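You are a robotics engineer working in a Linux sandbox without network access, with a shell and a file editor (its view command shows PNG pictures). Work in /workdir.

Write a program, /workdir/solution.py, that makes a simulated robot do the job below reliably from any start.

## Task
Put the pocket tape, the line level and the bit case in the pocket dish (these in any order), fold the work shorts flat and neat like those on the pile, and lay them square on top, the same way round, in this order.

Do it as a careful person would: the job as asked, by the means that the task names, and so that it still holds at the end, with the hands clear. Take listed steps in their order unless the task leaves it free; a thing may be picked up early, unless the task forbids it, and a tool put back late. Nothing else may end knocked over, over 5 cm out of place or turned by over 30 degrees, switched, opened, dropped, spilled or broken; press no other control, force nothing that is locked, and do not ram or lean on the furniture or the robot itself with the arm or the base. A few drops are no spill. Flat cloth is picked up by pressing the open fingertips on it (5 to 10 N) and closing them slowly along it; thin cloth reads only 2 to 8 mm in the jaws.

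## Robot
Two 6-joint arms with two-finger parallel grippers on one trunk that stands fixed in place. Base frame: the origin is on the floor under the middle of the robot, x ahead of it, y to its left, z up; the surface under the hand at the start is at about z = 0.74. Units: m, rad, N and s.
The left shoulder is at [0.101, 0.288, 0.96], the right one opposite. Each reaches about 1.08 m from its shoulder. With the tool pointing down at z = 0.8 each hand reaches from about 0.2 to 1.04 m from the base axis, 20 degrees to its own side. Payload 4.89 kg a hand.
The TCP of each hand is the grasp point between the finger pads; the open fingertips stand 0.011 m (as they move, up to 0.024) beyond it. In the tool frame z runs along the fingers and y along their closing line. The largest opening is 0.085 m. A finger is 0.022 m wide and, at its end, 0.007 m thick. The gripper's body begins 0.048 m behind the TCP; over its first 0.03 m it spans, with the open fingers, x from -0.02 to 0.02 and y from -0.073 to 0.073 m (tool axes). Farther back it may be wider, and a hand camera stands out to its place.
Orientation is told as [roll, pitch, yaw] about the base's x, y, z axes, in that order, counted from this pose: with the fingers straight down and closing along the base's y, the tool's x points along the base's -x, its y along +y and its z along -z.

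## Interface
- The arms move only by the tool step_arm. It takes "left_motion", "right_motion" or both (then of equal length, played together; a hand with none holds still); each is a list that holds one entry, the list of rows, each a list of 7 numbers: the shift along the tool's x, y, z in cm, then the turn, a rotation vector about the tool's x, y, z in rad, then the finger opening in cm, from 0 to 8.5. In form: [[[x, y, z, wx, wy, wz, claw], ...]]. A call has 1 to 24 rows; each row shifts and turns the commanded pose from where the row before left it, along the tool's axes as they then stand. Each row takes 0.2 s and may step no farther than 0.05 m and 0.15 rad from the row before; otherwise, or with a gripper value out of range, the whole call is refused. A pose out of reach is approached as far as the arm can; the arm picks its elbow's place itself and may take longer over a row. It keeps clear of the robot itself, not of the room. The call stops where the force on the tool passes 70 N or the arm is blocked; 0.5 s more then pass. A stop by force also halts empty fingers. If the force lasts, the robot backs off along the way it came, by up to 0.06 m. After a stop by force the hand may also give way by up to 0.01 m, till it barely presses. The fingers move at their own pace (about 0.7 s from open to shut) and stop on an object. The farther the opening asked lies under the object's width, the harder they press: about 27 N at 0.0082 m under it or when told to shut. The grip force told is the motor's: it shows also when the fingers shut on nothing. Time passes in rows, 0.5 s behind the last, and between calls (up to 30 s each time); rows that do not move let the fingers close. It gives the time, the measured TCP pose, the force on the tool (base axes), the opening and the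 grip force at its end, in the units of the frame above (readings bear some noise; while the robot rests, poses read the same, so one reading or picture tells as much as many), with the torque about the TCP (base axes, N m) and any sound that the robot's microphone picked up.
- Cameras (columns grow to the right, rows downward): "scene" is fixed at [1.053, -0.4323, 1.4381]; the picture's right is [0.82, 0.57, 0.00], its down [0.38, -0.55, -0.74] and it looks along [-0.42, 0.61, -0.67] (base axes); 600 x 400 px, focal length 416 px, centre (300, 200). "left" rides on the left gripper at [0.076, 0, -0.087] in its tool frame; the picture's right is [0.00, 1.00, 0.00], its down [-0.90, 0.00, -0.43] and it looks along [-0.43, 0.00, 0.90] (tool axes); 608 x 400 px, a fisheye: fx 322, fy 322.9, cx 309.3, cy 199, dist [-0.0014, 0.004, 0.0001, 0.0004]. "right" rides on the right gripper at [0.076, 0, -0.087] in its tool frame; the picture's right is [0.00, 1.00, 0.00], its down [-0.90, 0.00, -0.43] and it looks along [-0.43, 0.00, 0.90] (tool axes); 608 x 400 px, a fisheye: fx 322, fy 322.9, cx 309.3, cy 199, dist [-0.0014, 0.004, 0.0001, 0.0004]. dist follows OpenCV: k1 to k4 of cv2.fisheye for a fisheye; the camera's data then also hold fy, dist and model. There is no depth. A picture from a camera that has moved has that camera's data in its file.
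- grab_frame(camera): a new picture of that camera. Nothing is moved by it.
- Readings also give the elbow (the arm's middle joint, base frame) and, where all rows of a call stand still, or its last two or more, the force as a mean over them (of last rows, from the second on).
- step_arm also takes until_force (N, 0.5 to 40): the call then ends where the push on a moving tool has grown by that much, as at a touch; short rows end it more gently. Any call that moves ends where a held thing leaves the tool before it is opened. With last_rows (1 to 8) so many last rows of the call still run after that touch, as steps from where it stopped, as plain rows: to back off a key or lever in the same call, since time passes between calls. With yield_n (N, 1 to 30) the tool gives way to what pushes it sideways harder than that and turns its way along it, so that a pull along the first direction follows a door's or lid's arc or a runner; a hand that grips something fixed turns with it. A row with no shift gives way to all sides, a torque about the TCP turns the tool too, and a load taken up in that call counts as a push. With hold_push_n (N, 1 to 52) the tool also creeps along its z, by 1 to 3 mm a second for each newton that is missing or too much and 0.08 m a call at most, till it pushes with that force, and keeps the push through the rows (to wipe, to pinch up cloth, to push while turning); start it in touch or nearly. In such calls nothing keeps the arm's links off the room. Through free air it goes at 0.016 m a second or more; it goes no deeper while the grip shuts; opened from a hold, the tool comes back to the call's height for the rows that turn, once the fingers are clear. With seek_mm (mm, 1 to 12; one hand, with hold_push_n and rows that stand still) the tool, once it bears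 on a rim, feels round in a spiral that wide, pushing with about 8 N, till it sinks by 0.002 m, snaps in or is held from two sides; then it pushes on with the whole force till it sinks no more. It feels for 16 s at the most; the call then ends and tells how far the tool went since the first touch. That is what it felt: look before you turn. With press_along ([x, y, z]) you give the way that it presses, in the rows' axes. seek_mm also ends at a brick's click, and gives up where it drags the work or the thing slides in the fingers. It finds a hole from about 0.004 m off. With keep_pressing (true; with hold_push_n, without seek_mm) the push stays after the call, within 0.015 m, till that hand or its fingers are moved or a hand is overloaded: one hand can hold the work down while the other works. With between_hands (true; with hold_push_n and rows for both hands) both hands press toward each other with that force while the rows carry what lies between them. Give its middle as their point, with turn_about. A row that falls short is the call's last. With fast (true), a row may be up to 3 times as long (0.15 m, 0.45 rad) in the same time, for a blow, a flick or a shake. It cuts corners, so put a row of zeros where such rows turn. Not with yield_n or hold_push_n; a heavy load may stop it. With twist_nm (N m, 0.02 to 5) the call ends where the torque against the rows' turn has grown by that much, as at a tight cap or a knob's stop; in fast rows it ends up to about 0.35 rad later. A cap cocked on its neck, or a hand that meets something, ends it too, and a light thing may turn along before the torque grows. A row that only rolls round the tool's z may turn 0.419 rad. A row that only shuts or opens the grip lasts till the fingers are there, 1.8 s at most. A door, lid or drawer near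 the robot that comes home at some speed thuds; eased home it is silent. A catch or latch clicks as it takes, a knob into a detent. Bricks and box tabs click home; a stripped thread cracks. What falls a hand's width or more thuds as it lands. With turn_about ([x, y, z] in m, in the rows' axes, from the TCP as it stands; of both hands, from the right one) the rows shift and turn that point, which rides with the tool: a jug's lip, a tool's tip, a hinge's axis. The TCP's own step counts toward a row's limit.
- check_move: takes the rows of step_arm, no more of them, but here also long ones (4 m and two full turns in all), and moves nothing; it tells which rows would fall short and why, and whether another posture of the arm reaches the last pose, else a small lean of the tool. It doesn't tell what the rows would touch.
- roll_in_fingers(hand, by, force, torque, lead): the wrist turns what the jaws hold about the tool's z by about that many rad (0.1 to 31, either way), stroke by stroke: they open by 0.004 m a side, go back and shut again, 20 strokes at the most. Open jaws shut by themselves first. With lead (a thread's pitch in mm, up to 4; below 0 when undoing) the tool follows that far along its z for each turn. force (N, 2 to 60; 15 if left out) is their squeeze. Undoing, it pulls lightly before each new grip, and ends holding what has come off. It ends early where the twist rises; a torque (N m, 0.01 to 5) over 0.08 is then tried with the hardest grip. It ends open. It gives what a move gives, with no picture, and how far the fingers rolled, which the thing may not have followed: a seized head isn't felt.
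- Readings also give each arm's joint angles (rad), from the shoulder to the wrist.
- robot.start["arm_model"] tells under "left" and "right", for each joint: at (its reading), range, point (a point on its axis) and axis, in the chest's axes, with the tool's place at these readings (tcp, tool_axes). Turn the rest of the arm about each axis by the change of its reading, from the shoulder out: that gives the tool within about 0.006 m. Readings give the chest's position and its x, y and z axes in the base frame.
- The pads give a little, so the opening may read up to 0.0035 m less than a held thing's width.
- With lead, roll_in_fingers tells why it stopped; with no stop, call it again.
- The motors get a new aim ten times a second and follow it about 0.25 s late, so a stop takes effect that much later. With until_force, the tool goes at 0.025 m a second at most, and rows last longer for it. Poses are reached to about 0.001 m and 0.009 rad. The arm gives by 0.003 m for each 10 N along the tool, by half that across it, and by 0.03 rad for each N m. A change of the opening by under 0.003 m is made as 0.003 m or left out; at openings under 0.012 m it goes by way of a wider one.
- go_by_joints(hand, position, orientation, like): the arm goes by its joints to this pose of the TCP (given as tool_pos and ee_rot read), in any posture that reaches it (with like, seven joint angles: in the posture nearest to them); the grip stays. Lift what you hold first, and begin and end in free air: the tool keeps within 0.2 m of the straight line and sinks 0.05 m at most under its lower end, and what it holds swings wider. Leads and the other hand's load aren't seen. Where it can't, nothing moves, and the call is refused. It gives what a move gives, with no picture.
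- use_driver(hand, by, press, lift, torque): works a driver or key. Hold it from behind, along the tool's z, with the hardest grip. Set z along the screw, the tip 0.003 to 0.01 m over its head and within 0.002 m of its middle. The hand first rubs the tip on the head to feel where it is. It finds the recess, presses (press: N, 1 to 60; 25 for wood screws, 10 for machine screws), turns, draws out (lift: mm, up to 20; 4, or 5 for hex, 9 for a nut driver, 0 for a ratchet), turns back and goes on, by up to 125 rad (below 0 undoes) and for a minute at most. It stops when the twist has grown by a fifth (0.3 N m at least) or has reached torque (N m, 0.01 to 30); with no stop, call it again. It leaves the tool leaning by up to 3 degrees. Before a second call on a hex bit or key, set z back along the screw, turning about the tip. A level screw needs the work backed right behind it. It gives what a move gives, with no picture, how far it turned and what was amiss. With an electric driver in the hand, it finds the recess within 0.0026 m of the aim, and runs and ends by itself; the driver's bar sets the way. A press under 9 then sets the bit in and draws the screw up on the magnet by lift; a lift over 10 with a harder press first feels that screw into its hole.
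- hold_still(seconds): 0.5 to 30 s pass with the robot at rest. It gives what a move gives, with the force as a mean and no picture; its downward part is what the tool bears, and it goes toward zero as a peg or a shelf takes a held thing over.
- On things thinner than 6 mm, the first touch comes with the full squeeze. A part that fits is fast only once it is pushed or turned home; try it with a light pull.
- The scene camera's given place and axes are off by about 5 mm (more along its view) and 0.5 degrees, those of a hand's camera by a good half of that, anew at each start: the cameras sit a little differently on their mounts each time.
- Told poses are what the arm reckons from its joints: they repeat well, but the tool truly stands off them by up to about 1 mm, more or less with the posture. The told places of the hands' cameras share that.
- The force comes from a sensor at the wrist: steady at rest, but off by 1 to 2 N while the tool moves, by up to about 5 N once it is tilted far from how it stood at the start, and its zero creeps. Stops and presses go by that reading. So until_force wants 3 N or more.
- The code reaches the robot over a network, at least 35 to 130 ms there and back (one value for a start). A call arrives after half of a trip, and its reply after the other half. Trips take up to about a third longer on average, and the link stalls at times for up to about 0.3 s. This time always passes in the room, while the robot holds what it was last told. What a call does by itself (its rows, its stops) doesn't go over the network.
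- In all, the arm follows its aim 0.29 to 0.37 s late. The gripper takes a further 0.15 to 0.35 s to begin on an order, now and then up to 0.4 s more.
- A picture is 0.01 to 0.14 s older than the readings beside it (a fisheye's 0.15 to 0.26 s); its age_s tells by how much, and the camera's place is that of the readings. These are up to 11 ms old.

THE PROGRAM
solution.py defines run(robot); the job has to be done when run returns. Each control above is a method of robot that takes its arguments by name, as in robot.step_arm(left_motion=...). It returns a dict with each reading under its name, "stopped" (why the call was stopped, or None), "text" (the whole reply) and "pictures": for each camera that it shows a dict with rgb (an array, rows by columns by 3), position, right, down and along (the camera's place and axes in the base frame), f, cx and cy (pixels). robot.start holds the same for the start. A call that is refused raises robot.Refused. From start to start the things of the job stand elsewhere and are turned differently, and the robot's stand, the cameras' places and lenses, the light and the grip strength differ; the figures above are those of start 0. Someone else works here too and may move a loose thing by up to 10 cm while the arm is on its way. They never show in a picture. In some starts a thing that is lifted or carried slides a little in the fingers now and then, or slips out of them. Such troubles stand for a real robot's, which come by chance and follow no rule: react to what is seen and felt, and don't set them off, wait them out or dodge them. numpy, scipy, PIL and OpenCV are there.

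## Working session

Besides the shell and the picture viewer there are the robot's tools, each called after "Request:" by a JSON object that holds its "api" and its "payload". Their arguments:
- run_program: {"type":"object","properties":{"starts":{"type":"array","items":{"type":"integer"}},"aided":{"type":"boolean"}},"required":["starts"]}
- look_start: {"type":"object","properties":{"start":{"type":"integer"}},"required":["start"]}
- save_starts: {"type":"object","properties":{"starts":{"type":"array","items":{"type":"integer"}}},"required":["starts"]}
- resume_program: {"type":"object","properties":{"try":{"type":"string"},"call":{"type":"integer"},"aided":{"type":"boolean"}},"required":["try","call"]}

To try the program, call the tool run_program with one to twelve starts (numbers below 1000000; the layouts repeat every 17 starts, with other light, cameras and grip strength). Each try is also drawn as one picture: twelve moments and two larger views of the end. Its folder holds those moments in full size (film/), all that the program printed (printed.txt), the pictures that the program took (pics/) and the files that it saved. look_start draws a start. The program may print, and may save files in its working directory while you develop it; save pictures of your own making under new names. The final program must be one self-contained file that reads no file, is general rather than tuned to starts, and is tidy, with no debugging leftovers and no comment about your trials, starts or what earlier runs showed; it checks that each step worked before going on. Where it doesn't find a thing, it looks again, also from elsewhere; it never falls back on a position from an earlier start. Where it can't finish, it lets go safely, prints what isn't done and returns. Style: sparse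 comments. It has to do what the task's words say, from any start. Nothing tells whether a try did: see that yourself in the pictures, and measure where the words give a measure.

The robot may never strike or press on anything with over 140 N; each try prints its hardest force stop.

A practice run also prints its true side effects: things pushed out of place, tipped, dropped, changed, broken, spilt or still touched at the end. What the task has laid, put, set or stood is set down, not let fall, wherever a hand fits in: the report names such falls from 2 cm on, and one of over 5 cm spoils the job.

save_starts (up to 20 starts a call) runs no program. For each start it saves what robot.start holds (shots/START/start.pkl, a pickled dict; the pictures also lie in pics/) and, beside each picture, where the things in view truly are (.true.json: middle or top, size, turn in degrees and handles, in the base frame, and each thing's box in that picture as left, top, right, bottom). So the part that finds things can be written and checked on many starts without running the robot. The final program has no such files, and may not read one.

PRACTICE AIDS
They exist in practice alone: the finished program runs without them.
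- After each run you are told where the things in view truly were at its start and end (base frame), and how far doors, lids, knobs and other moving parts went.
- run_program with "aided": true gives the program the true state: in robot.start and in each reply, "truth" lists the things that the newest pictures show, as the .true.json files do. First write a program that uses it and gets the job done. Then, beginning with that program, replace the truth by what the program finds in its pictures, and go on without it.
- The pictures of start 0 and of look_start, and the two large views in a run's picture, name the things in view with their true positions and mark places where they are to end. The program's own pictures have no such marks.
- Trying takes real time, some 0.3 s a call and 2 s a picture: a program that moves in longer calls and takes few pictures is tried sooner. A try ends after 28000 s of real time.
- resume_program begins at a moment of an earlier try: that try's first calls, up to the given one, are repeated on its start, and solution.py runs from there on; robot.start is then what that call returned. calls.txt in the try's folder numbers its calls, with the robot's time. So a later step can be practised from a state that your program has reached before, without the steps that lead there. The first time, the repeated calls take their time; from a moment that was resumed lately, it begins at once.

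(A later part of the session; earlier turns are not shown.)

View /workdir/v/a.png

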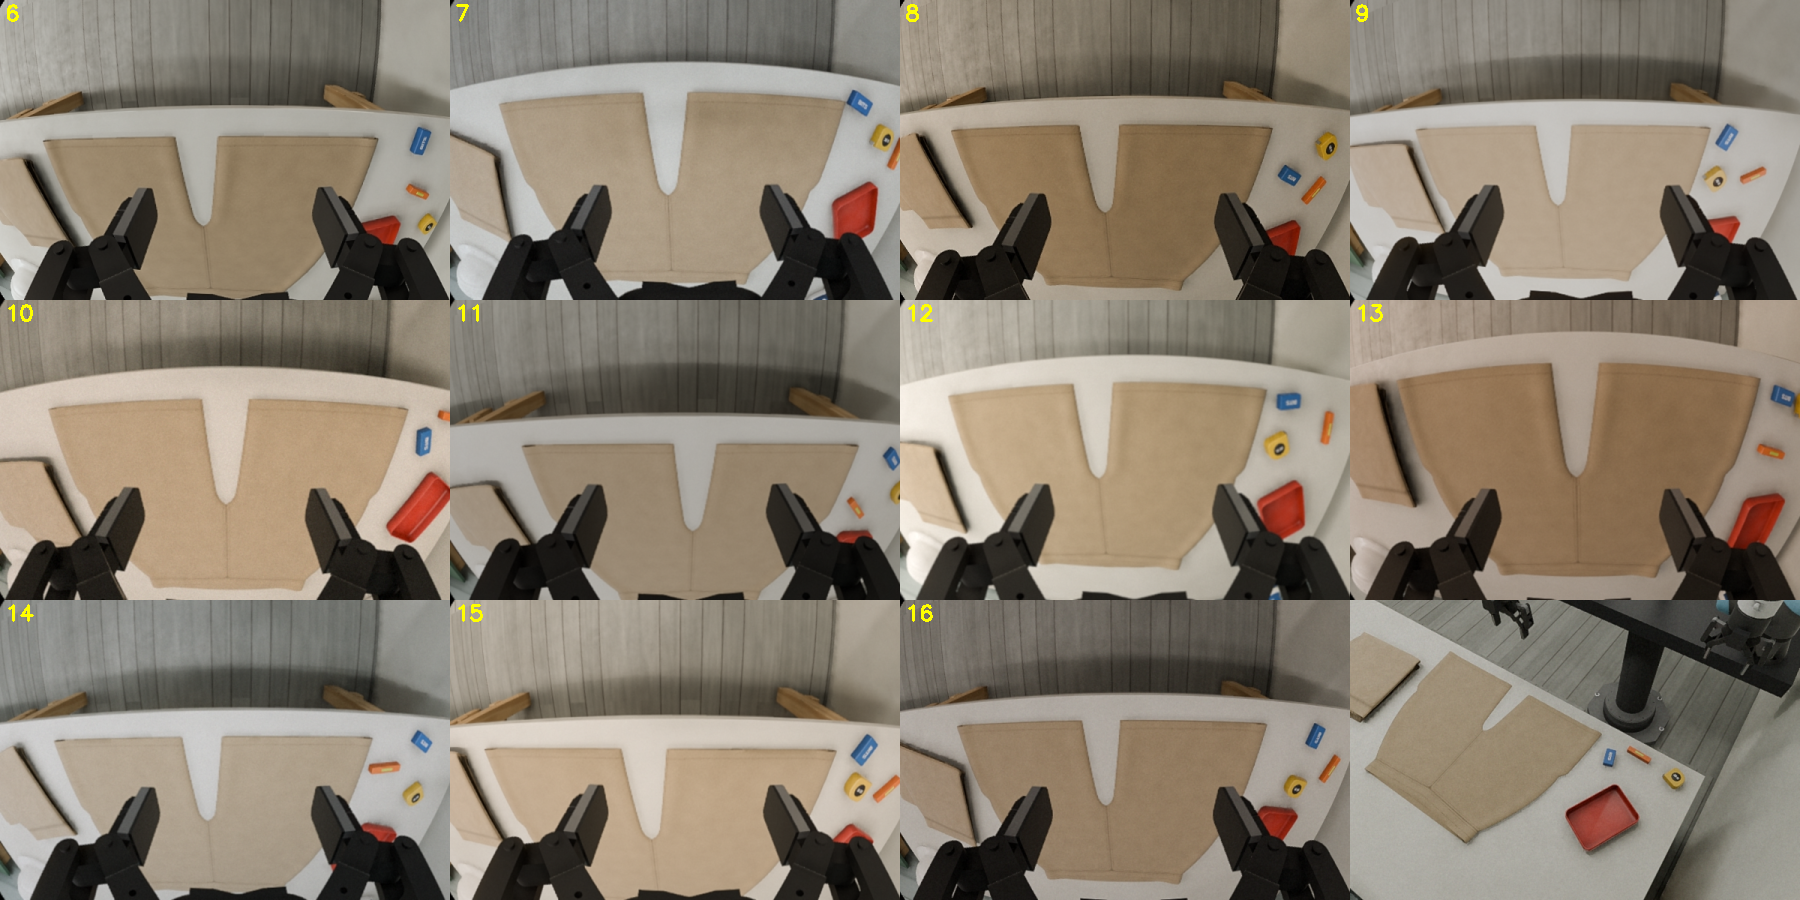

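```bash
cd /workdir; cat > lib0.py <<'E'
import numpy as np, cv2, pickle, json
from scipy.spatial.transform import Rotation as Rot
R0=np.diag([-1.,1.,-1.])
def ori(yaw=0,pitch=0,roll=0): return Rot.from_euler('xyz',[roll,pitch,yaw]).as_matrix()@R0
class Bot:
    def __init__(s,robot):
        s.r=robot; s.last=robot.start; s.claw={'left':8.5,'right':8.5}; s.n=0
    def pose(s,h):
        return np.array(s.last[h+'_tool_pos']), Rot.from_euler('xyz',s.last[h+'_ee_rot']).as_matrix()@R0
    def rows(s,h,p,R,n=None,step=0.045,claw=None):
        p0,Ra=s.pose(h); p=np.array(p,float)
        if claw is not None: s.claw[h]=claw
        rv=Rot.from_matrix(Ra.T@R).as_rotvec()
        if n is None: n=max(1,int(np.ceil(max(np.linalg.norm(p-p0)/step,np.linalg.norm(rv)/0.14))))
        out=[];Rc=Ra
        for i in range(n):
            d=Rc.T@(p-p0)/n
            out.append([*(d*100),*(rv/n),s.claw[h]]); Rc=Rc@Rot.from_rotvec(rv/n).as_matrix()
        return [[float(v) for v in r] for r in out]
    def go(s,h,p,R,step=0.045,claw=None,**k):
        rows=s.rows(h,p,R,step=step,claw=claw)
        for i in range(0,len(rows),24):
            s.last=s.r.step_arm(**{h+'_motion':[rows[i:i+24]]},**k)
            if s.last['stopped']: print('stopped',s.last['stopped']);break
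        return s.last
    def snap(s,c,name):
        r=s.r.grab_frame(camera=c)
        pickle.dump(r,open(name+'.pkl','wb'))
        return r
E
cat lib0.py > solution.py; cat >> solution.py <<'E'
def run(robot):
    b=Bot(robot)
    print(robot.start.get('truth'))
    r=b.go('right',[0.7,-0.6,1.1],ori(0)); print(r['text']); print(r.keys())
    r=b.snap('right','a0'); print(r['text'], r.keys(), r.get('truth'))
    b.go('right',[0.75,-0.7,1.05],ori(0,0.43)); r=b.snap('right','a1'); print(r['text'])
    b.go('right',[0.75,-0.7,0.9],ori(0,0.43)); r=b.snap('right','a2'); print(r['text'])
    b.go('right',[0.6,-0.7,0.85],ori(0,-0.5)); r=b.snap('right','a3'); print(r['text'])
    b.go('right',[0.6,-0.6,0.95],ori(0,0))
    b.go('right',[0.75,-0.52,0.85],ori(-1.57,0)@Rot.from_rotvec([0,-0.5,0]).as_matrix()); r=b.snap('right','a4'); print(r['text'])
    b.go('right',[0.75,-0.6,1.0],ori(0,0))
    b.go('right',[0.75,-0.85,0.87],ori(1.57,0)@Rot.from_rotvec([0,-0.2,0]).as_matrix()); r=b.snap('right','a5'); print(r['text'])
    b.go('right',[0.75,-0.7,1.0],ori(1.57,0))
    b.go('right',[0.9,-0.7,0.9],ori(2.8,0)); r=b.snap('right','a6'); print(r['text'])
    b.go('right',[0.75,-0.7,1.0],ori(1.57,0))
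    b.go('right',[0.8,-0.14,1.2],ori(0,0.3)); r=b.snap('right','a7'); print(r['text'])
E
```

```text
(no output)
```

Request:
{"api": "run_program", "payload": {"starts": [1], "aided": true}}

```text
start 1: the program ran to its end; ended at 29 s after 20 calls; force stops 0; side effects: none; picture: runs/002_start1/film.png
truly, at the start (base frame, m): pocket tape middle [0.722, 0.221, 0.752], turned 10.0 degrees; dish top [0.869, 0.304, 0.744], turned -72.0 degrees; line level middle [0.711, 0.303, 0.749], turned -30.0 degrees; bit case middle [0.737, 0.435, 0.749], turned 79.0 degrees; work shorts middle [0.858, -0.14, 0.743], its own corners (two of the hem, then the upper outer ends) [[0.62, 0.177, 0.747], [0.62, -0.457, 0.746], [1.1, -0.338, 0.747], [1.099, 0.055, 0.751]], the middle of its top edge [1.1, -0.14, 0.742], 100% lying open; pocket dish middle [0.869, 0.304, 0.755], turned -72.0 degrees
truly, at the end (base frame, m): pocket tape middle [0.722, 0.221, 0.752], turned 10.0 degrees; dish top [0.869, 0.304, 0.744], turned -72.0 degrees; line level middle [0.711, 0.303, 0.749], turned -30.0 degrees; bit case middle [0.737, 0.435, 0.749], turned 79.0 degrees; work shorts middle [0.858, -0.14, 0.743], its own corners (two of the hem, then the upper outer ends) [[0.62, 0.177, 0.747], [0.62, -0.457, 0.746], [1.1, -0.338, 0.747], [1.099, 0.055, 0.751]], the middle of its top edge [1.1, -0.14, 0.742], 100% lying open; pocket dish middle [0.869, 0.304, 0.755], turned -72.0 degrees
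rce: [0.3, 0.3, -0.5]
left_wrist_torque: [-0.05, 0.07, 0.0]
left_opening: 0.0853
left_gripper_force: 0.2
left_joint angles: [-0.339, 0.23, 0.0, 1.731, 1.963, 1.571, -0.339]
left_elbow: [0.154, 0.446, 1.374]
right_tool_pos: [0.6994, -0.6008, 1.1]
right_ee_rot: [0.004, 0.0, 0.0]
right_force: [0.2, 0.4, 0.5]
right_wrist_torque: [-0.02, 0.0, 0.0]
right_opening: 0.0853
right_gripper_force: 0.2
right_joint angles: [-0.48, 0.384, 0.0, 1.216, 1.6, 1.567, -0.48]
right_elbow: [0.205, -0.487, 1.354]
right joints allow a turn about the tool's z of: [3.491, -2.443]
chest position: [-0.0002, 0.0003, 0.9598]
chest axes: [[1.0, -0.0001, 0.0001], [0.0001, 1.0, -0.0002], [-0.0001, 0.0002, 1.0]]
dict_keys(['stopped', 'text', 'time_s', 'left_tool_pos', 'left_ee_rot', 'left_force', 'left_wrist_torque', 'left_opening', 'left_gripper_force', 'left_joint angles', 'left_elbow', 'right_tool_pos', 'right_ee_rot', 'right_force', 'right_wrist_torque', 'right_opening', 'right_gripper_force', 'right_joint angles', 'right_elbow', "right joints allow a turn about the tool's z of", 'chest position', 'chest axes', 'truth', 'pictures'])
taken dict_keys(['stopped', 'text', 'taken', 'truth', 'pictures']) [{'name': 'pocket tape', 'centre': [0.722, 0.221, 0.752], 'size': [0.053, 0.048, 0.024], 'yaw': 10.0, 'tilt': 0, 'foot_top_z': [0.74, 0.764]}, {'name': 'dish', 'top': [0.869, 0.304, 0.744], 'size': [0.114, 0.164], 'yaw': -72.0}, {'name': 'line level', 'centre': [0.711, 0.303, 0.749], 'size': [0.075, 0.016, 0.018], 'yaw': -30.0, 'tilt': 0, 'foot_top_z': [0.74, 0.758]}, {'name': 'bit case', 'centre': [0.737, 0.435, 0.749], 'size': [0.052, 0.03, 0.018], 'yaw': 79.0, 'tilt': 0, 'foot_top_z': [0.74, 0.758]}, {'name': 'work shorts', 'centre': [0.858, -0.14, 0.743], 'corners': [[1.099, 0.055, 0.751], [0.62, 0.177,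 0.747], [0.62, -0.457, 0.746], [1.1, -0.338, 0.747]], 'top_z': 0.758, 'own_corners': [[0.62, 0.177, 0.747], [0.62, -0.457, 0.746], [1.1, -0.338, 0.747], [1.099, 0.055, 0.751]], 'lies_open': 1.0, 'neck': [1.1, -0.14, 0.742]}, {'name': 'folded shorts', 'centre': [0.755, -0.673, 0.764], 'size': [0.317, 0.278, 0.016], 'yaw': -91.0, 'tilt': 0, 'foot_top_z': [0.756, 0.772]}, {'name': 'folded shorts', 'centre': [0.761, -0.679, 0.748], 'size': [0.317, 0.278, 0.016], 'yaw': -93.0, 'tilt': 0, 'foot_top_z': [0.74, 0.756]}, {'name': 'pocket dish', 'centre': [0.869, 0.304, 0.755], 'size': [0.12, 0.17, 0.03], 'yaw': -72.0, 'tilt': 0, 'foot_top_z': [0.74, 0.77]}]
taken
taken
taken
taken
taken
taken
taken
```

```bash
cd /workdir; ls runs/002_start1 runs/002_start1/*/; cat runs/002_start1/calls.txt | cut -c1-200; python3 -c "
import pickle,cv2,numpy as np
ims=[]
for i in range(8):
    d=pickle.load(open(f'runs/002_start1/a{i}.pkl','rb'))
    print(d['pictures'].keys(), d['pictures']['right']['position'])
    ims.append(d['pictures']['right']['rgb'][:,:,::-1])
ims.append(ims[0]*0)
cv2.imwrite('v/a.png',np.vstack([np.hstack(ims[i:i+3]) for i in (0,3,6)]))
"
```

```text
runs/002_start1:
a0.pkl
a1.pkl
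a2.pkl
a3.pkl
a4.pkl
a5.pkl
a6.pkl
a7.pkl
calls.txt
film
film.png
pics
printed.txt
solution.py

runs/002_start1/film/:
00_0s.png
01_0s.png
02_6s.png
03_6s.png
04_13s.png
05_13s.png
06_20s.png
07_20s.png
08_26s.png
09_26s.png
10_29s.png
11_29s.png

runs/002_start1/pics/:
000_left.json
000_left.png
000_right.json
000_right.png
000_scene.json
000_scene.png
002_right.json
002_right.png
004_right.json
004_right.png
007_right.json
007_right.png
009_right.json
009_right.png
013_right.json
013_right.png
017_right.json
017_right.png
020_right.json
020_right.png
024_right.json
024_right.png
1 3.1 s step_arm
2 3.1 s grab_frame
3 4.8 s step_arm
4 4.8 s grab_frame
5 6.3 s step_arm
6 6.4 s grab_frame
7 8.4 s step_arm
8 8.5 s grab_frame
9 10.1 s step_arm
10 13.2 s step_arm
11 13.3 s grab_frame
12 16.4 s step_arm
13 19.5 s step_arm
14 19.6 s grab_frame
15 21.3 s step_arm
16 23.6 s step_arm
17 23.7 s grab_frame
18 26.0 s step_arm
19 29.0 s step_arm
20 29.1 s grab_frame
dict_keys(['right']) [ 0.6244 -0.6004  1.1865]
dict_keys(['right']) [ 0.7184 -0.6989  1.1595]
dict_keys(['right']) [ 0.7171 -0.6994  1.0126]
dict_keys(['right']) [ 0.4925 -0.6984  0.8885]
dict_keys(['right']) [ 0.7512 -0.4104  0.8904]
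dict_keys(['right']) [ 0.7511 -0.9427  0.9397]
dict_keys(['right']) [ 0.9419 -0.7378  1.0044]
dict_keys(['right']) [ 0.7382 -0.3106  1.2499]
```

View /workdir/v/a.png

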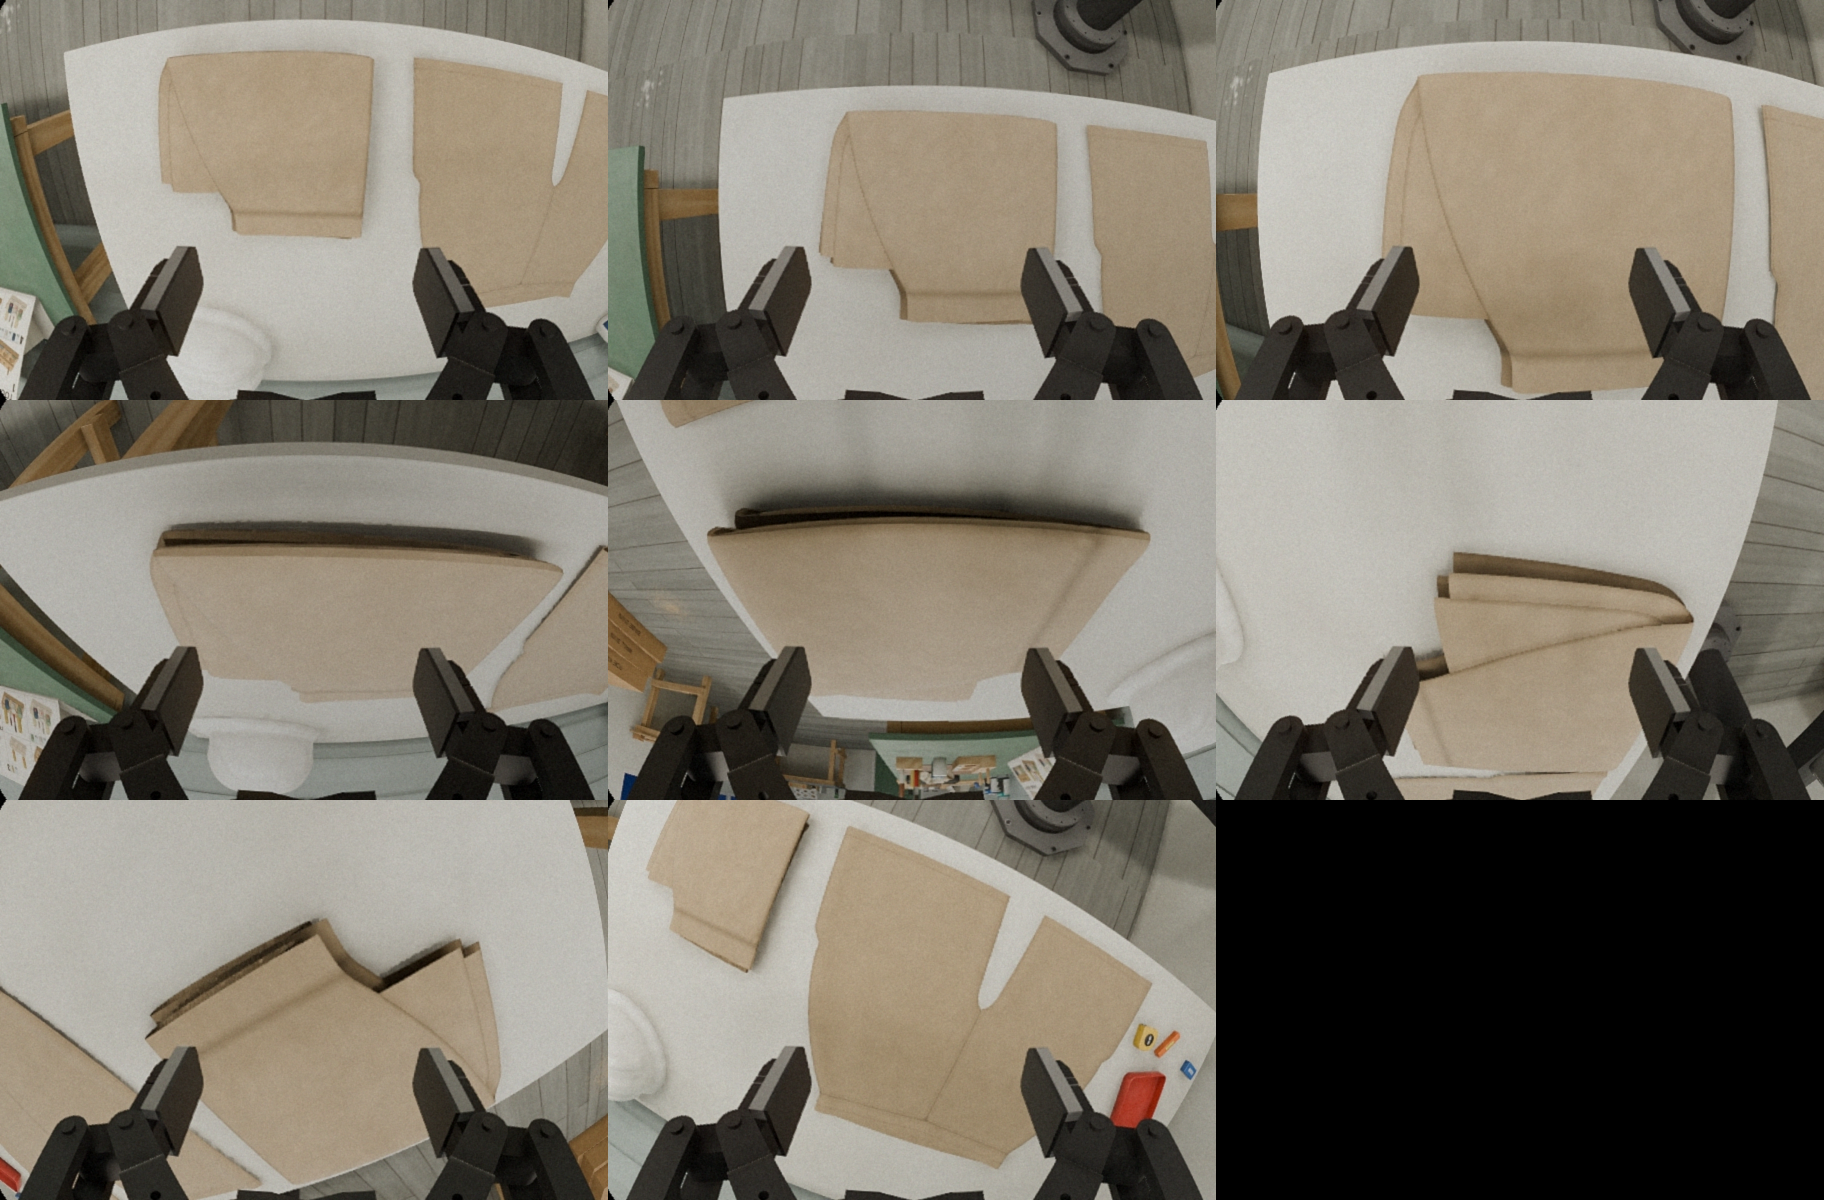

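View /workdir/runs/002_start1/film.png

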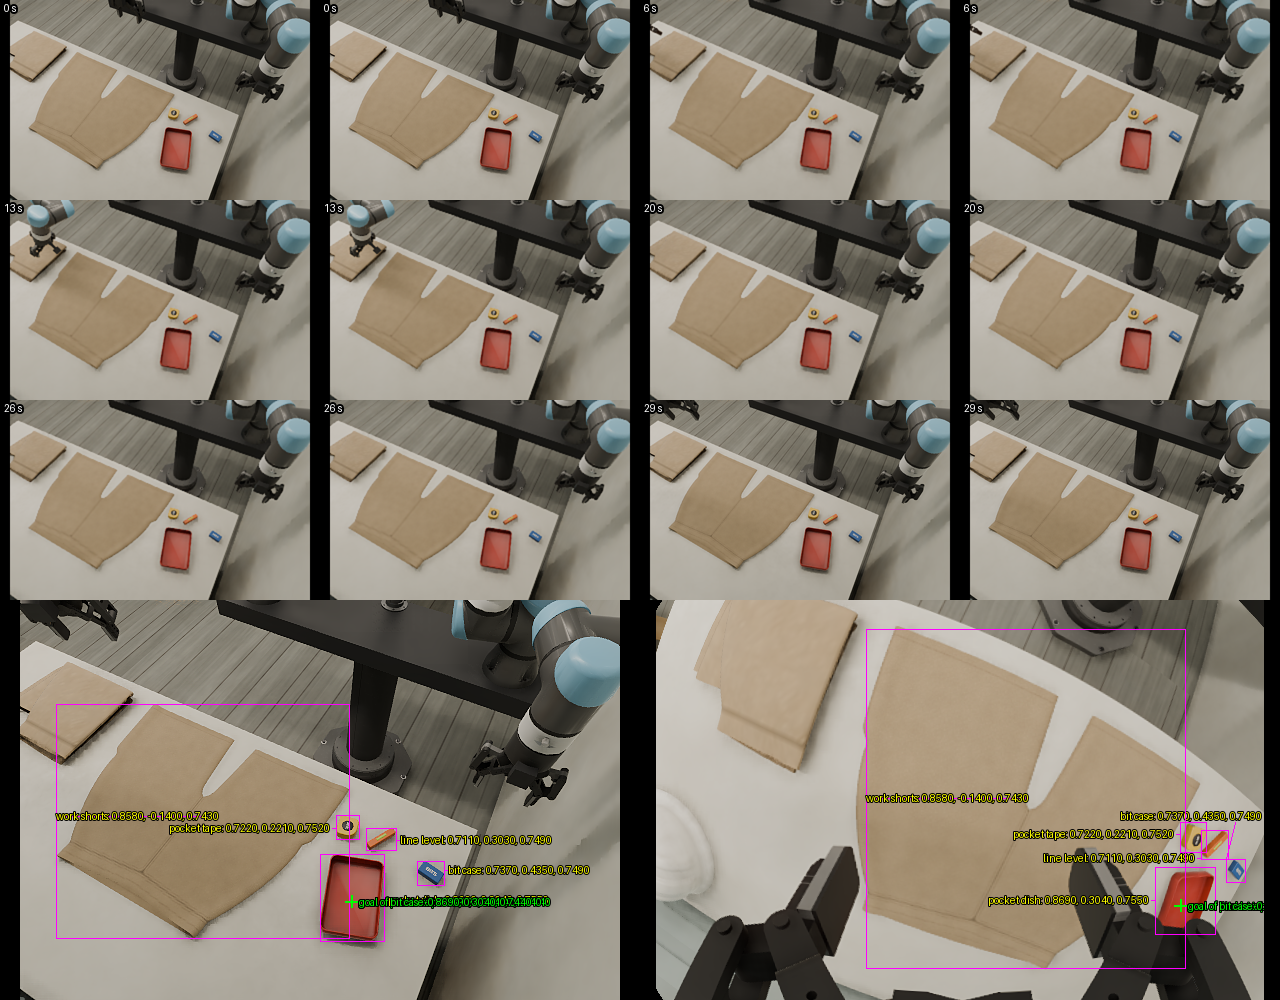

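```bash
cd /workdir; cat > kin.py <<'E'
import numpy as np,pickle
from scipy.spatial.transform import Rotation as Rot
from scipy.optimize import least_squares
R0=np.diag([-1.,1.,-1.])
M=pickle.load(open('/workdir/shots/0/start.pkl','rb'))['arm_model']
IDX=[0,1,3,4,5,6]
def fk(h,q,all=False):
    m=M[h];R=np.eye(3);t=np.zeros(3);pts=[]
    for k,i in enumerate(IDX):
        a=np.array(m['axis'][i]);p=np.array(m['point'][i])
        pts.append(R@p+t+[0,0,.96])
        Ri=Rot.from_rotvec(a/np.linalg.norm(a)*(q[k]-m['at'][i])).as_matrix()
        t=R@(p-Ri@p)+t;R=R@Ri
    P=R@np.array(m['tcp'])+t+[0,0,.96];Rt=R@np.array(m['tool_axes']).T
    return (P,Rt,pts) if all else (P,Rt)
def ik(h,p,R,q0=None):
    m=M[h]
    if q0 is None:q0=np.array(m['at'])[IDX]
    lo,hi=np.array(m['range'])[IDX].T
    def f(q):
        P,Rt=fk(h,q);return np.r_[P-p,0.3*Rot.from_matrix(Rt@R.T).as_rotvec()]
    r=least_squares(f,q0,bounds=(lo,hi));return r.x,np.linalg.norm(r.fun)
if __name__=='__main__':
    for h,b in(('left',np.array([.06,.42])),('right',np.array([.06,-.42]))):
      for tilt in (0,15,30,45,60,75):
        az=-0.4 if h=='left' else 0.3
        best=0
        for r in np.arange(.85,1.15,.005):
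            R=Rot.from_euler('z',az).as_matrix()@Rot.from_euler('y',-np.radians(tilt)).as_matrix()@R0
            q,e=ik(h,np.r_[b+r*np.array([np.cos(az),np.sin(az)]),.76],R)
            if e<1e-3:best=r
            else:break
        print(h,tilt,round(best,3))
E
python3 kin.py
cat lib0.py > solution.py; cat >> solution.py <<'E'
def st(r,h,tag=''): print(tag,r['time_s'],r[h+'_tool_pos'],r[h+'_ee_rot'],'F',r[h+'_force'],'op',r[h+'_opening'],r[h+'_gripper_force'],r['stopped'])
def run(robot):
    b=Bot(robot); h='right'
    b.go('left',[0.7,0.0,0.86],ori(-1.57,0)@Rot.from_rotvec([0,-0.6,0]).as_matrix())
    r=b.go(h,[0.66,-0.41,0.80],ori(0),claw=5); st(r,h)
    r=b.go(h,[0.66,-0.41,0.74],ori(0),step=0.004,until_force=4); st(r,h,'touch'); print(r['text'][:300])
    b.snap('right','a0')
    rows=[[0,0,0,0,0,0,c] for c in [5,5,5]+list(np.linspace(4.6,0,12))+[0,0,0]]
    b.last=r=robot.step_arm(right_motion=[rows],hold_push_n=7); st(r,h,'pinch'); b.claw[h]=0; print(r['text'][:300])
    b.snap('right','a1');b.snap('left','a2')
    r=b.go(h,[0.66,-0.40,0.83],ori(0),step=0.02); st(r,h)
    b.snap('right','a3');b.snap('left','a4')
    r=b.go(h,[0.70,-0.33,0.97],ori(0),step=0.02); st(r,h)
    b.snap('left','a5');b.snap('scene','a6')
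    r=b.go(h,[0.66,-0.41,0.775],ori(0),step=0.02); st(r,h)
    r=b.go(h,[0.66,-0.41,0.775],ori(0),claw=5); st(r,h)
    r=b.go(h,[0.66,-0.41,0.95],ori(0)); st(r,h)
    b.snap('right','a7');b.snap('left','a8')
E
cat > show.py <<'E'
import pickle,cv2,numpy as np,sys,glob,re,os
run=sys.argv[1]
if not os.path.isdir(run): run=sorted(glob.glob(f'runs/{run}*'))[-1] if run!='last' else sorted(glob.glob('runs/*'))[-1]
sc=float(sys.argv[2]) if len(sys.argv)>2 else 0.75
fs=sorted(glob.glob(run+'/pics/*.png'))
fs=[f for f in fs if not os.path.basename(f).startswith('000')]
if len(sys.argv)>3: fs=eval('[fs[i] for i in '+sys.argv[3]+']') if sys.argv[3][0] in '[r' else eval('fs['+sys.argv[3]+']')
ims=[]
for f in fs:
    im=cv2.imread(f)[:,:600]; im=cv2.resize(im,None,fx=sc,fy=sc,interpolation=cv2.INTER_AREA if sc<1 else cv2.INTER_CUBIC)
    cv2.putText(im,os.path.basename(f)[:-4],(3,14),0,0.5,(0,255,255),1); ims.append(im)
nc=min(len(ims),max(1,int(1500/(600*sc)+.3)))
while len(ims)%nc: ims.append(ims[0]*0)
cv2.imwrite('v/a.png',np.vstack([np.hstack(ims[i:i+nc]) for i in range(0,len(ims),nc)]))
print(run,len(fs))
E
```

```text
left 0 0.925
left 15 0.985
left 30 1.03
left 45 1.06
left 60 1.07
left 75 1.05
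right 0 0.925
right 15 0.985
right 30 1.03
right 45 1.06
right 60 1.07
right 75 1.05
```

Request:
{"api": "run_program", "payload": {"starts": [1], "aided": true}}

```text
start 1: the program ran to its end; ended at 24 s after 18 calls; force stops 0; side effects: none; picture: runs/003_start1/film.png
truly, at the start (base frame, m): pocket tape middle [0.722, 0.221, 0.752], turned 10.0 degrees; dish top [0.869, 0.304, 0.744], turned -72.0 degrees; line level middle [0.711, 0.303, 0.749], turned -30.0 degrees; bit case middle [0.737, 0.435, 0.749], turned 79.0 degrees; work shorts middle [0.858, -0.14, 0.743], its own corners (two of the hem, then the upper outer ends) [[0.62, 0.177, 0.747], [0.62, -0.457, 0.746], [1.1, -0.338, 0.747], [1.099, 0.055, 0.751]], the middle of its top edge [1.1, -0.14, 0.742], 100% lying open; pocket dish middle [0.869, 0.304, 0.755], turned -72.0 degrees
truly, at the end (base frame, m): pocket tape middle [0.722, 0.221, 0.752], turned 10.0 degrees; dish top [0.869, 0.304, 0.744], turned -72.0 degrees; line level middle [0.711, 0.303, 0.749], turned -30.0 degrees; bit case middle [0.737, 0.435, 0.749], turned 79.0 degrees; work shorts middle [0.852, -0.149, 0.744], its own corners (two of the hem, then the upper outer ends) [[0.622, 0.177, 0.745], [0.615, -0.419, 0.741], [1.077, -0.353, 0.745], [1.094, 0.04, 0.75]], the middle of its top edge [1.088, -0.155, 0.742], 95% lying open; folded shorts middle [0.755, -0.673, 0.764], turned -91.0 degrees; folded shorts middle [0.761, -0.679, 0.748], turned -93.0 degrees; pocket dish middle [0.869, 0.304, 0.755], turned -72.0 degrees
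 5.8 [0.6594, -0.4095, 0.7995] [0.003, 0.0, 0.0] F [-0.4, 0.1, 0.3] op 0.0504 0.1 None
stopped stopped in row 11 (right hand): the force on the tool changed by as much as was asked; the commanded pose now lies on the row's line, as far along as the tool got
touch 8.6 [0.6596, -0.4097, 0.7639] [0.0, -0.002, 0.0] F [-0.3, -0.1, 1.5] op 0.0504 0.2 stopped in row 11 (right hand): the force on the tool changed by as much as was asked; the commanded pose now lies on the row's line, as far along as the tool got
time_s: 8.6
left_tool_pos: [0.6996, -0.0005, 0.8602]
left_ee_rot: [0.001, -0.6, -1.571]
left_force: [0.1, 0.0, -2.2]
left_wrist_torque: [-0.17, 0.03, -0.02]
left_opening: 0.0853
left_gripper_force: 0.0
left_joint angles: [0.225, 0.709, 0.0, 1.517, 2.377, 0.988, -1.299]
left_elbow: [0.328, 0.3519, 1.
pinch 13.8 [0.6605, -0.4096, 0.7666] [-0.004, -0.002, 0.0] F [0.2, 1.8, 8.7] op 0.0047 36.7 None
time_s: 13.8
left_tool_pos: [0.6995, -0.0004, 0.8603]
left_ee_rot: [0.001, -0.6, -1.571]
left_force: [-0.1, 0.1, -2.3]
left_mean force: [0.12, 0.01, -1.99]
left_wrist_torque: [-0.19, 0.0, 0.0]
left_opening: 0.0853
left_gripper_force: 0.1
left_joint angles: [0.225, 0.709, 0.0, 1.517, 2.377, 0.988, -1
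 15.4 [0.6596, -0.4, 0.8272] [0.005, 0.002, 0.0] F [0.7, 0.5, -1.0] op 0.0044 37.3 None
 18.0 [0.7004, -0.33, 0.9688] [0.005, 0.002, 0.0] F [0.2, 0.5, -1.2] op 0.0044 37.1 None
 21.0 [0.6599, -0.4117, 0.7769] [-0.009, -0.005, -0.002] F [-0.2, 0.3, 1.3] op 0.0044 37.1 None
 22.5 [0.6599, -0.4103, 0.7744] [0.005, 0.0, -0.002] F [-0.1, -0.5, -0.1] op 0.0497 0.2 None
 23.9 [0.6604, -0.4089, 0.9502] [0.0, 0.005, 0.007] F [0.1, 0.0, -0.6] op 0.0497 0.1 None
```

```bash
cd /workdir; python3 show.py last
```

```text
runs/003_start1 9
```

View /workdir/v/a.png

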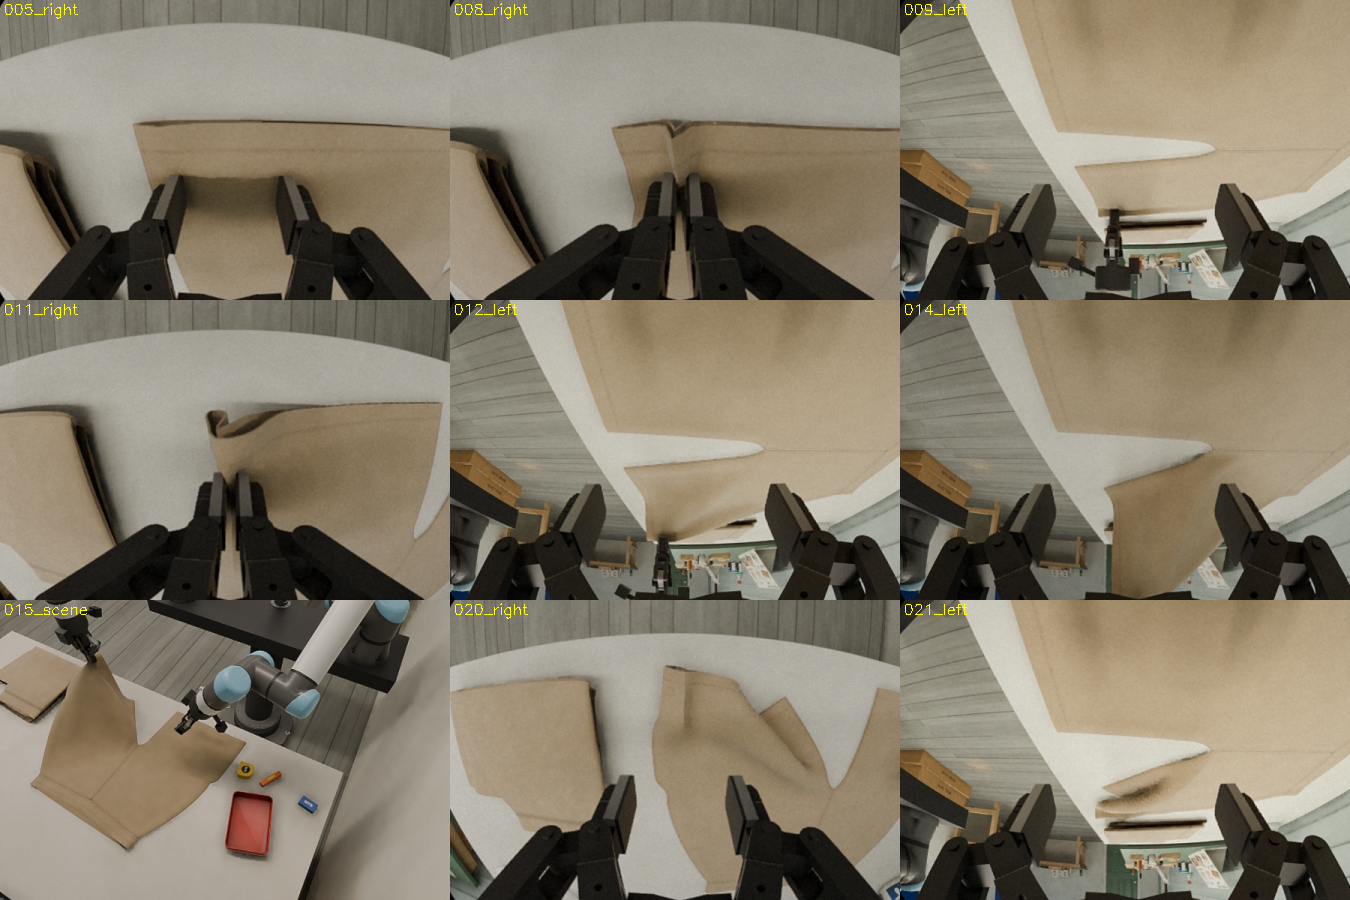

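```bash
cd /workdir; which gcc g++ cc clang rustc go tcc; cat lib0.py > solution.py; cat >> solution.py <<'E'
def both(b,pl,Rl,pr,Rr):
    n=max(len(b.rows('left',pl,Rl)),len(b.rows('right',pr,Rr)))
    b.last=b.r.step_arm(left_motion=[b.rows('left',pl,Rl,n=n)],right_motion=[b.rows('right',pr,Rr,n=n)])
def run(robot):
    b=Bot(robot)
    both(b,[0.78,0.3,1.1],ori(0,0.1),[0.76,-0.15,1.17],ori(0,0.1))
    b.snap('left','items'); b.snap('right','shorts')
    b.go('right',[0.76,-0.67,1.1],ori(0,0.1))
    r=b.snap('right','pile')
    for t in r['truth']:
        if t['name']=='folded shorts': print(t['centre'],t['yaw'],end=' ')
E
```

```text
which: no gcc in (/usr/local/sbin:/usr/local/bin:/usr/sbin:/usr/bin:/sbin:/bin)
which: no g++ in (/usr/local/sbin:/usr/local/bin:/usr/sbin:/usr/bin:/sbin:/bin)
which: no cc in (/usr/local/sbin:/usr/local/bin:/usr/sbin:/usr/bin:/sbin:/bin)
which: no clang in (/usr/local/sbin:/usr/local/bin:/usr/sbin:/usr/bin:/sbin:/bin)
which: no rustc in (/usr/local/sbin:/usr/local/bin:/usr/sbin:/usr/bin:/sbin:/bin)
which: no go in (/usr/local/sbin:/usr/local/bin:/usr/sbin:/usr/bin:/sbin:/bin)
which: no tcc in (/usr/local/sbin:/usr/local/bin:/usr/sbin:/usr/bin:/sbin:/bin)
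```

Request:
{"api": "run_program", "payload": {"starts": [0,2,3,4,5,6,7,8], "aided": true}}

```text
start 0: the program ran to its end; ended at 6 s after 5 calls; force stops 0; side effects: none; picture: runs/004_start0/film.png
truly, at the start (base frame, m): pocket tape middle [0.872, 0.373, 0.752], turned 145.0 degrees; dish top [0.898, 0.254, 0.744], turned -89.0 degrees; line level middle [0.706, 0.353, 0.749], turned 51.0 degrees; bit case middle [0.671, 0.241, 0.749], turned 122.0 degrees; work shorts middle [0.858, -0.14, 0.743], its own corners (two of the hem, then the upper outer ends) [[0.62, 0.177, 0.747], [0.62, -0.457, 0.746], [1.1, -0.338, 0.747], [1.099, 0.055, 0.751]], the middle of its top edge [1.1, -0.14, 0.742], 100% lying open
truly, at the end (base frame, m): pocket tape middle [0.872, 0.373, 0.752], turned 145.0 degrees; dish top [0.898, 0.254, 0.744], turned -89.0 degrees; line level middle [0.706, 0.353, 0.749], turned 51.0 degrees; bit case middle [0.671, 0.241, 0.749], turned 122.0 degrees; work shorts middle [0.858, -0.14, 0.743], its own corners (two of the hem, then the upper outer ends) [[0.62, 0.177, 0.747], [0.62, -0.457, 0.746], [1.1, -0.338, 0.747], [1.099, 0.055, 0.751]], the middle of its top edge [1.1, -0.14, 0.742], 100% lying open; folded shorts middle [0.824, -0.639, 0.764], turned -96.0 degrees; folded shorts middle [0.829, -0.645, 0.748], turned -99.0 degrees; pocket dish middle [0.898, 0.254, 0.755], turned -89.0 degrees
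[0.824, -0.639, 0.764] -96.0 [0.829, -0.645, 0.748] -99.0

start 2: the program ran to its end; ended at 6 s after 5 calls; force stops 0; side effects: none; picture: runs/004_start2/film.png
truly, at the start (base frame, m): pocket tape middle [0.727, 0.221, 0.752], turned -175.0 degrees; dish top [0.964, 0.249, 0.744], turned -121.0 degrees; line level middle [0.748, 0.31, 0.749], turned -113.0 degrees; bit case middle [0.657, 0.338, 0.749], turned -178.0 degrees; work shorts middle [0.858, -0.19, 0.743], its own corners (two of the hem, then the upper outer ends) [[0.62, 0.127, 0.747], [0.62, -0.507, 0.746], [1.1, -0.388, 0.747], [1.099, 0.005, 0.751]], the middle of its top edge [1.1, -0.19, 0.742], 100% lying open
truly, at the end (base frame, m): pocket tape middle [0.727, 0.221, 0.752], turned -175.0 degrees; dish top [0.964, 0.249, 0.744], turned -121.0 degrees; line level middle [0.748, 0.31, 0.749], turned -113.0 degrees; bit case middle [0.657, 0.338, 0.749], turned -178.0 degrees; work shorts middle [0.858, -0.19, 0.743], its own corners (two of the hem, then the upper outer ends) [[0.62, 0.127, 0.747], [0.62, -0.507, 0.746], [1.1, -0.388, 0.747], [1.099, 0.005, 0.751]], the middle of its top edge [1.1, -0.19, 0.742], 100% lying open; folded shorts middle [0.84, -0.717, 0.764], turned -85.0 degrees; folded shorts middle [0.846, -0.722, 0.748], turned -87.0 degrees; pocket dish middle [0.964, 0.249, 0.755], turned -121.0 degrees
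[0.84, -0.717, 0.764] -85.0 [0.846, -0.722, 0.748] -87.0

start 3: the program ran to its end; ended at 8 s after 5 calls; force stops 0; side effects: none; picture: runs/004_start3/film.png
truly, at the start (base frame, m): pocket tape middle [0.657, 0.228, 0.752], turned 57.0 degrees; dish top [0.887, 0.253, 0.744], turned -76.0 degrees; line level middle [0.899, 0.398, 0.749], turned -8.0 degrees; bit case middle [0.681, 0.333, 0.749], turned -89.0 degrees; work shorts middle [0.858, -0.14, 0.743], its own corners (two of the hem, then the upper outer ends) [[0.62, 0.177, 0.747], [0.62, -0.457, 0.746], [1.1, -0.338, 0.747], [1.099, 0.055, 0.751]], the middle of its top edge [1.1, -0.14, 0.742], 100% lying open
truly, at the end (base frame, m): pocket tape middle [0.657, 0.228, 0.752], turned 57.0 degrees; dish top [0.887, 0.253, 0.744], turned -76.0 degrees; line level middle [0.899, 0.398, 0.749], turned -8.0 degrees; bit case middle [0.681, 0.333, 0.749], turned -89.0 degrees; work shorts middle [0.858, -0.14, 0.743], its own corners (two of the hem, then the upper outer ends) [[0.62, 0.177, 0.747], [0.62, -0.457, 0.746], [1.1, -0.338, 0.747], [1.099, 0.055, 0.751]], the middle of its top edge [1.1, -0.14, 0.742], 100% lying open; folded shorts middle [0.76, -0.668, 0.764], turned -81.0 degrees; folded shorts middle [0.767, -0.673, 0.748], turned -83.0 degrees; pocket dish middle [0.887, 0.253, 0.755], turned -76.0 degrees
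[0.76, -0.668, 0.764] -81.0 [0.767, -0.673, 0.748] -83.0

start 4: the program ran to its end; ended at 7 s after 5 calls; force stops 0; side effects: none; picture: runs/004_start4/film.png
truly, at the start (base frame, m): pocket tape middle [0.755, 0.159, 0.752], turned -57.0 degrees; dish top [0.953, 0.234, 0.744], turned -118.0 degrees; line level middle [0.739, 0.356, 0.749], turned -77.0 degrees; bit case middle [0.649, 0.212, 0.749], turned -86.0 degrees; work shorts middle [0.858, -0.19, 0.743], its own corners (two of the hem, then the upper outer ends) [[0.62, 0.127, 0.747], [0.62, -0.507, 0.746], [1.1, -0.388, 0.747], [1.099, 0.005, 0.751]], the middle of its top edge [1.1, -0.19, 0.742], 100% lying open; pocket dish middle [0.953, 0.234, 0.755], turned -118.0 degrees
truly, at the end (base frame, m): pocket tape middle [0.755, 0.159, 0.752], turned -57.0 degrees; dish top [0.953, 0.234, 0.744], turned -118.0 degrees; line level middle [0.739, 0.356, 0.749], turned -77.0 degrees; bit case middle [0.649, 0.212, 0.749], turned -86.0 degrees; work shorts middle [0.858, -0.19, 0.743], its own corners (two of the hem, then the upper outer ends) [[0.62, 0.127, 0.747], [0.62, -0.507, 0.746], [1.1, -0.388, 0.747], [1.099, 0.005, 0.751]], the middle of its top edge [1.1, -0.19, 0.742], 100% lying open; folded shorts middle [0.867, -0.666, 0.764], turned -88.0 degrees; folded shorts middle [0.874, -0.671, 0.748], turned -91.0 degrees; pocket dish middle [0.953, 0.234, 0.755], turned -118.0 degrees
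[0.867, -0.666, 0.764] -88.0 [0.874, -0.671, 0.748] -91.0

start 5: the program ran to its end; ended at 6 s after 5 calls; force stops 0; side effects: none; picture: runs/004_start5/film.png
truly, at the start (base frame, m): pocket tape middle [0.646, 0.201, 0.752], turned -77.0 degrees; dish top [0.82, 0.207, 0.744], turned -85.0 degrees; line level middle [0.649, 0.306, 0.749], turned -2.0 degrees; bit case middle [0.763, 0.323, 0.749], turned 147.0 degrees; work shorts middle [0.858, -0.19, 0.743], its own corners (two of the hem, then the upper outer ends) [[0.62, 0.127, 0.747], [0.62, -0.507, 0.746], [1.1, -0.388, 0.747], [1.099, 0.005, 0.751]], the middle of its top edge [1.1, -0.19, 0.742], 100% lying open
truly, at the end (base frame, m): pocket tape middle [0.646, 0.201, 0.752], turned -77.0 degrees; dish top [0.82, 0.207, 0.744], turned -85.0 degrees; line level middle [0.649, 0.306, 0.749], turned -2.0 degrees; bit case middle [0.763, 0.323, 0.749], turned 147.0 degrees; work shorts middle [0.858, -0.19, 0.743], its own corners (two of the hem, then the upper outer ends) [[0.62, 0.127, 0.747], [0.62, -0.507, 0.746], [1.1, -0.388, 0.747], [1.099, 0.005, 0.751]], the middle of its top edge [1.1, -0.19, 0.742], 100% lying open; folded shorts middle [0.807, -0.714, 0.764], turned -85.0 degrees; folded shorts middle [0.814, -0.719, 0.748], turned -88.0 degrees; pocket dish middle [0.82, 0.207, 0.755], turned -85.0 degrees
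[0.807, -0.714, 0.764] -85.0 [0.814, -0.719, 0.748] -88.0

start 6: the program ran to its end; ended at 6 s after 5 calls; force stops 0; side effects: none; picture: runs/004_start6/film.png
truly, at the start (base frame, m): pocket tape middle [0.858, 0.43, 0.752], turned -127.0 degrees; dish top [0.901, 0.25, 0.744], turned -83.0 degrees; line level middle [0.747, 0.335, 0.749], turned 70.0 degrees; bit case middle [0.624, 0.287, 0.749], turned 172.0 degrees; work shorts middle [0.858, -0.14, 0.743], its own corners (two of the hem, then the upper outer ends) [[0.62, 0.177, 0.747], [0.62, -0.457, 0.746], [1.1, -0.338, 0.747], [1.099, 0.055, 0.751]], the middle of its top edge [1.1, -0.14, 0.742], 100% lying open
truly, at the end (base frame, m): pocket tape middle [0.858, 0.43, 0.752], turned -127.0 degrees; dish top [0.901, 0.25, 0.744], turned -83.0 degrees; line level middle [0.747, 0.335, 0.749], turned 70.0 degrees; bit case middle [0.624, 0.287, 0.749], turned 172.0 degrees; work shorts middle [0.858, -0.14, 0.743], its own corners (two of the hem, then the upper outer ends) [[0.62, 0.177, 0.747], [0.62, -0.457, 0.746], [1.1, -0.338, 0.747], [1.099, 0.055, 0.751]], the middle of its top edge [1.1, -0.14, 0.742], 100% lying open; folded shorts middle [0.798, -0.65, 0.764], turned -83.0 degrees; folded shorts middle [0.805, -0.655, 0.748], turned -85.0 degrees; pocket dish middle [0.901, 0.25, 0.755], turned -83.0 degrees
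[0.798, -0.65, 0.764] -83.0 [0.805, -0.655, 0.748] -85.0

start 7: the program ran to its end; ended at 6 s after 5 calls; force stops 0; side effects: none; picture: runs/004_start7/film.png
truly, at the start (base frame, m): pocket tape middle [0.685, 0.25, 0.752], turned 74.0 degrees; dish top [0.893, 0.253, 0.744], turned -65.0 degrees; line level middle [0.724, 0.326, 0.749], turned -10.0 degrees; bit case middle [0.62, 0.162, 0.749], turned 69.0 degrees; work shorts middle [0.858, -0.19, 0.743], its own corners (two of the hem, then the upper outer ends) [[0.62, 0.127, 0.746], [0.62, -0.507, 0.746], [1.1, -0.388, 0.747], [1.099, 0.005, 0.75]], the middle of its top edge [1.1, -0.19, 0.742], 100% lying open; pocket dish middle [0.893, 0.253, 0.755], turned -65.0 degrees
truly, at the end (base frame, m): pocket tape middle [0.685, 0.25, 0.752], turned 74.0 degrees; dish top [0.893, 0.253, 0.744], turned -65.0 degrees; line level middle [0.724, 0.326, 0.749], turned -10.0 degrees; bit case middle [0.62, 0.162, 0.749], turned 69.0 degrees; work shorts middle [0.858, -0.19, 0.743], its own corners (two of the hem, then the upper outer ends) [[0.62, 0.127, 0.746], [0.62, -0.507, 0.746], [1.1, -0.388, 0.747], [1.099, 0.005, 0.75]], the middle of its top edge [1.1, -0.19, 0.742], 100% lying open; folded shorts middle [0.801, -0.722, 0.764], turned -107.0 degrees; folded shorts middle [0.805, -0.729, 0.748], turned -109.0 degrees; pocket dish middle [0.893, 0.253, 0.755], turned -65.0 degrees
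[0.801, -0.722, 0.764] -107.0 [0.805, -0.729, 0.748] -109.0

start 8: the program ran to its end; ended at 6 s after 5 calls; force stops 0; side effects: none; picture: runs/004_start8/film.png
truly, at the start (base frame, m): pocket tape middle [0.652, 0.387, 0.752], turned 39.0 degrees; dish top [0.959, 0.355, 0.744], turned -72.0 degrees; line level middle [0.772, 0.4, 0.749], turned -32.0 degrees; bit case middle [0.725, 0.302, 0.749], turned -115.0 degrees; work shorts middle [0.858, -0.09, 0.743], its own corners (two of the hem, then the upper outer ends) [[0.62, 0.227, 0.747], [0.62, -0.407, 0.746], [1.1, -0.288, 0.747], [1.099, 0.105, 0.751]], the middle of its top edge [1.1, -0.09, 0.742], 100% lying open
truly, at the end (base frame, m): pocket tape middle [0.652, 0.387, 0.752], turned 39.0 degrees; dish top [0.959, 0.355, 0.744], turned -72.0 degrees; line level middle [0.772, 0.4, 0.749], turned -32.0 degrees; bit case middle [0.725, 0.302, 0.749], turned -115.0 degrees; work shorts middle [0.858, -0.09, 0.743], its own corners (two of the hem, then the upper outer ends) [[0.62, 0.227, 0.747], [0.62, -0.407, 0.746], [1.1, -0.288, 0.747], [1.099, 0.105, 0.751]], the middle of its top edge [1.1, -0.09, 0.742], 100% lying open; folded shorts middle [0.774, -0.626, 0.764], turned -78.0 degrees; folded shorts middle [0.781, -0.63, 0.748], turned -80.0 degrees; pocket dish middle [0.959, 0.355, 0.755], turned -72.0 degrees
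[0.774, -0.626, 0.764] -78.0 [0.781, -0.63, 0.748] -80.0
```

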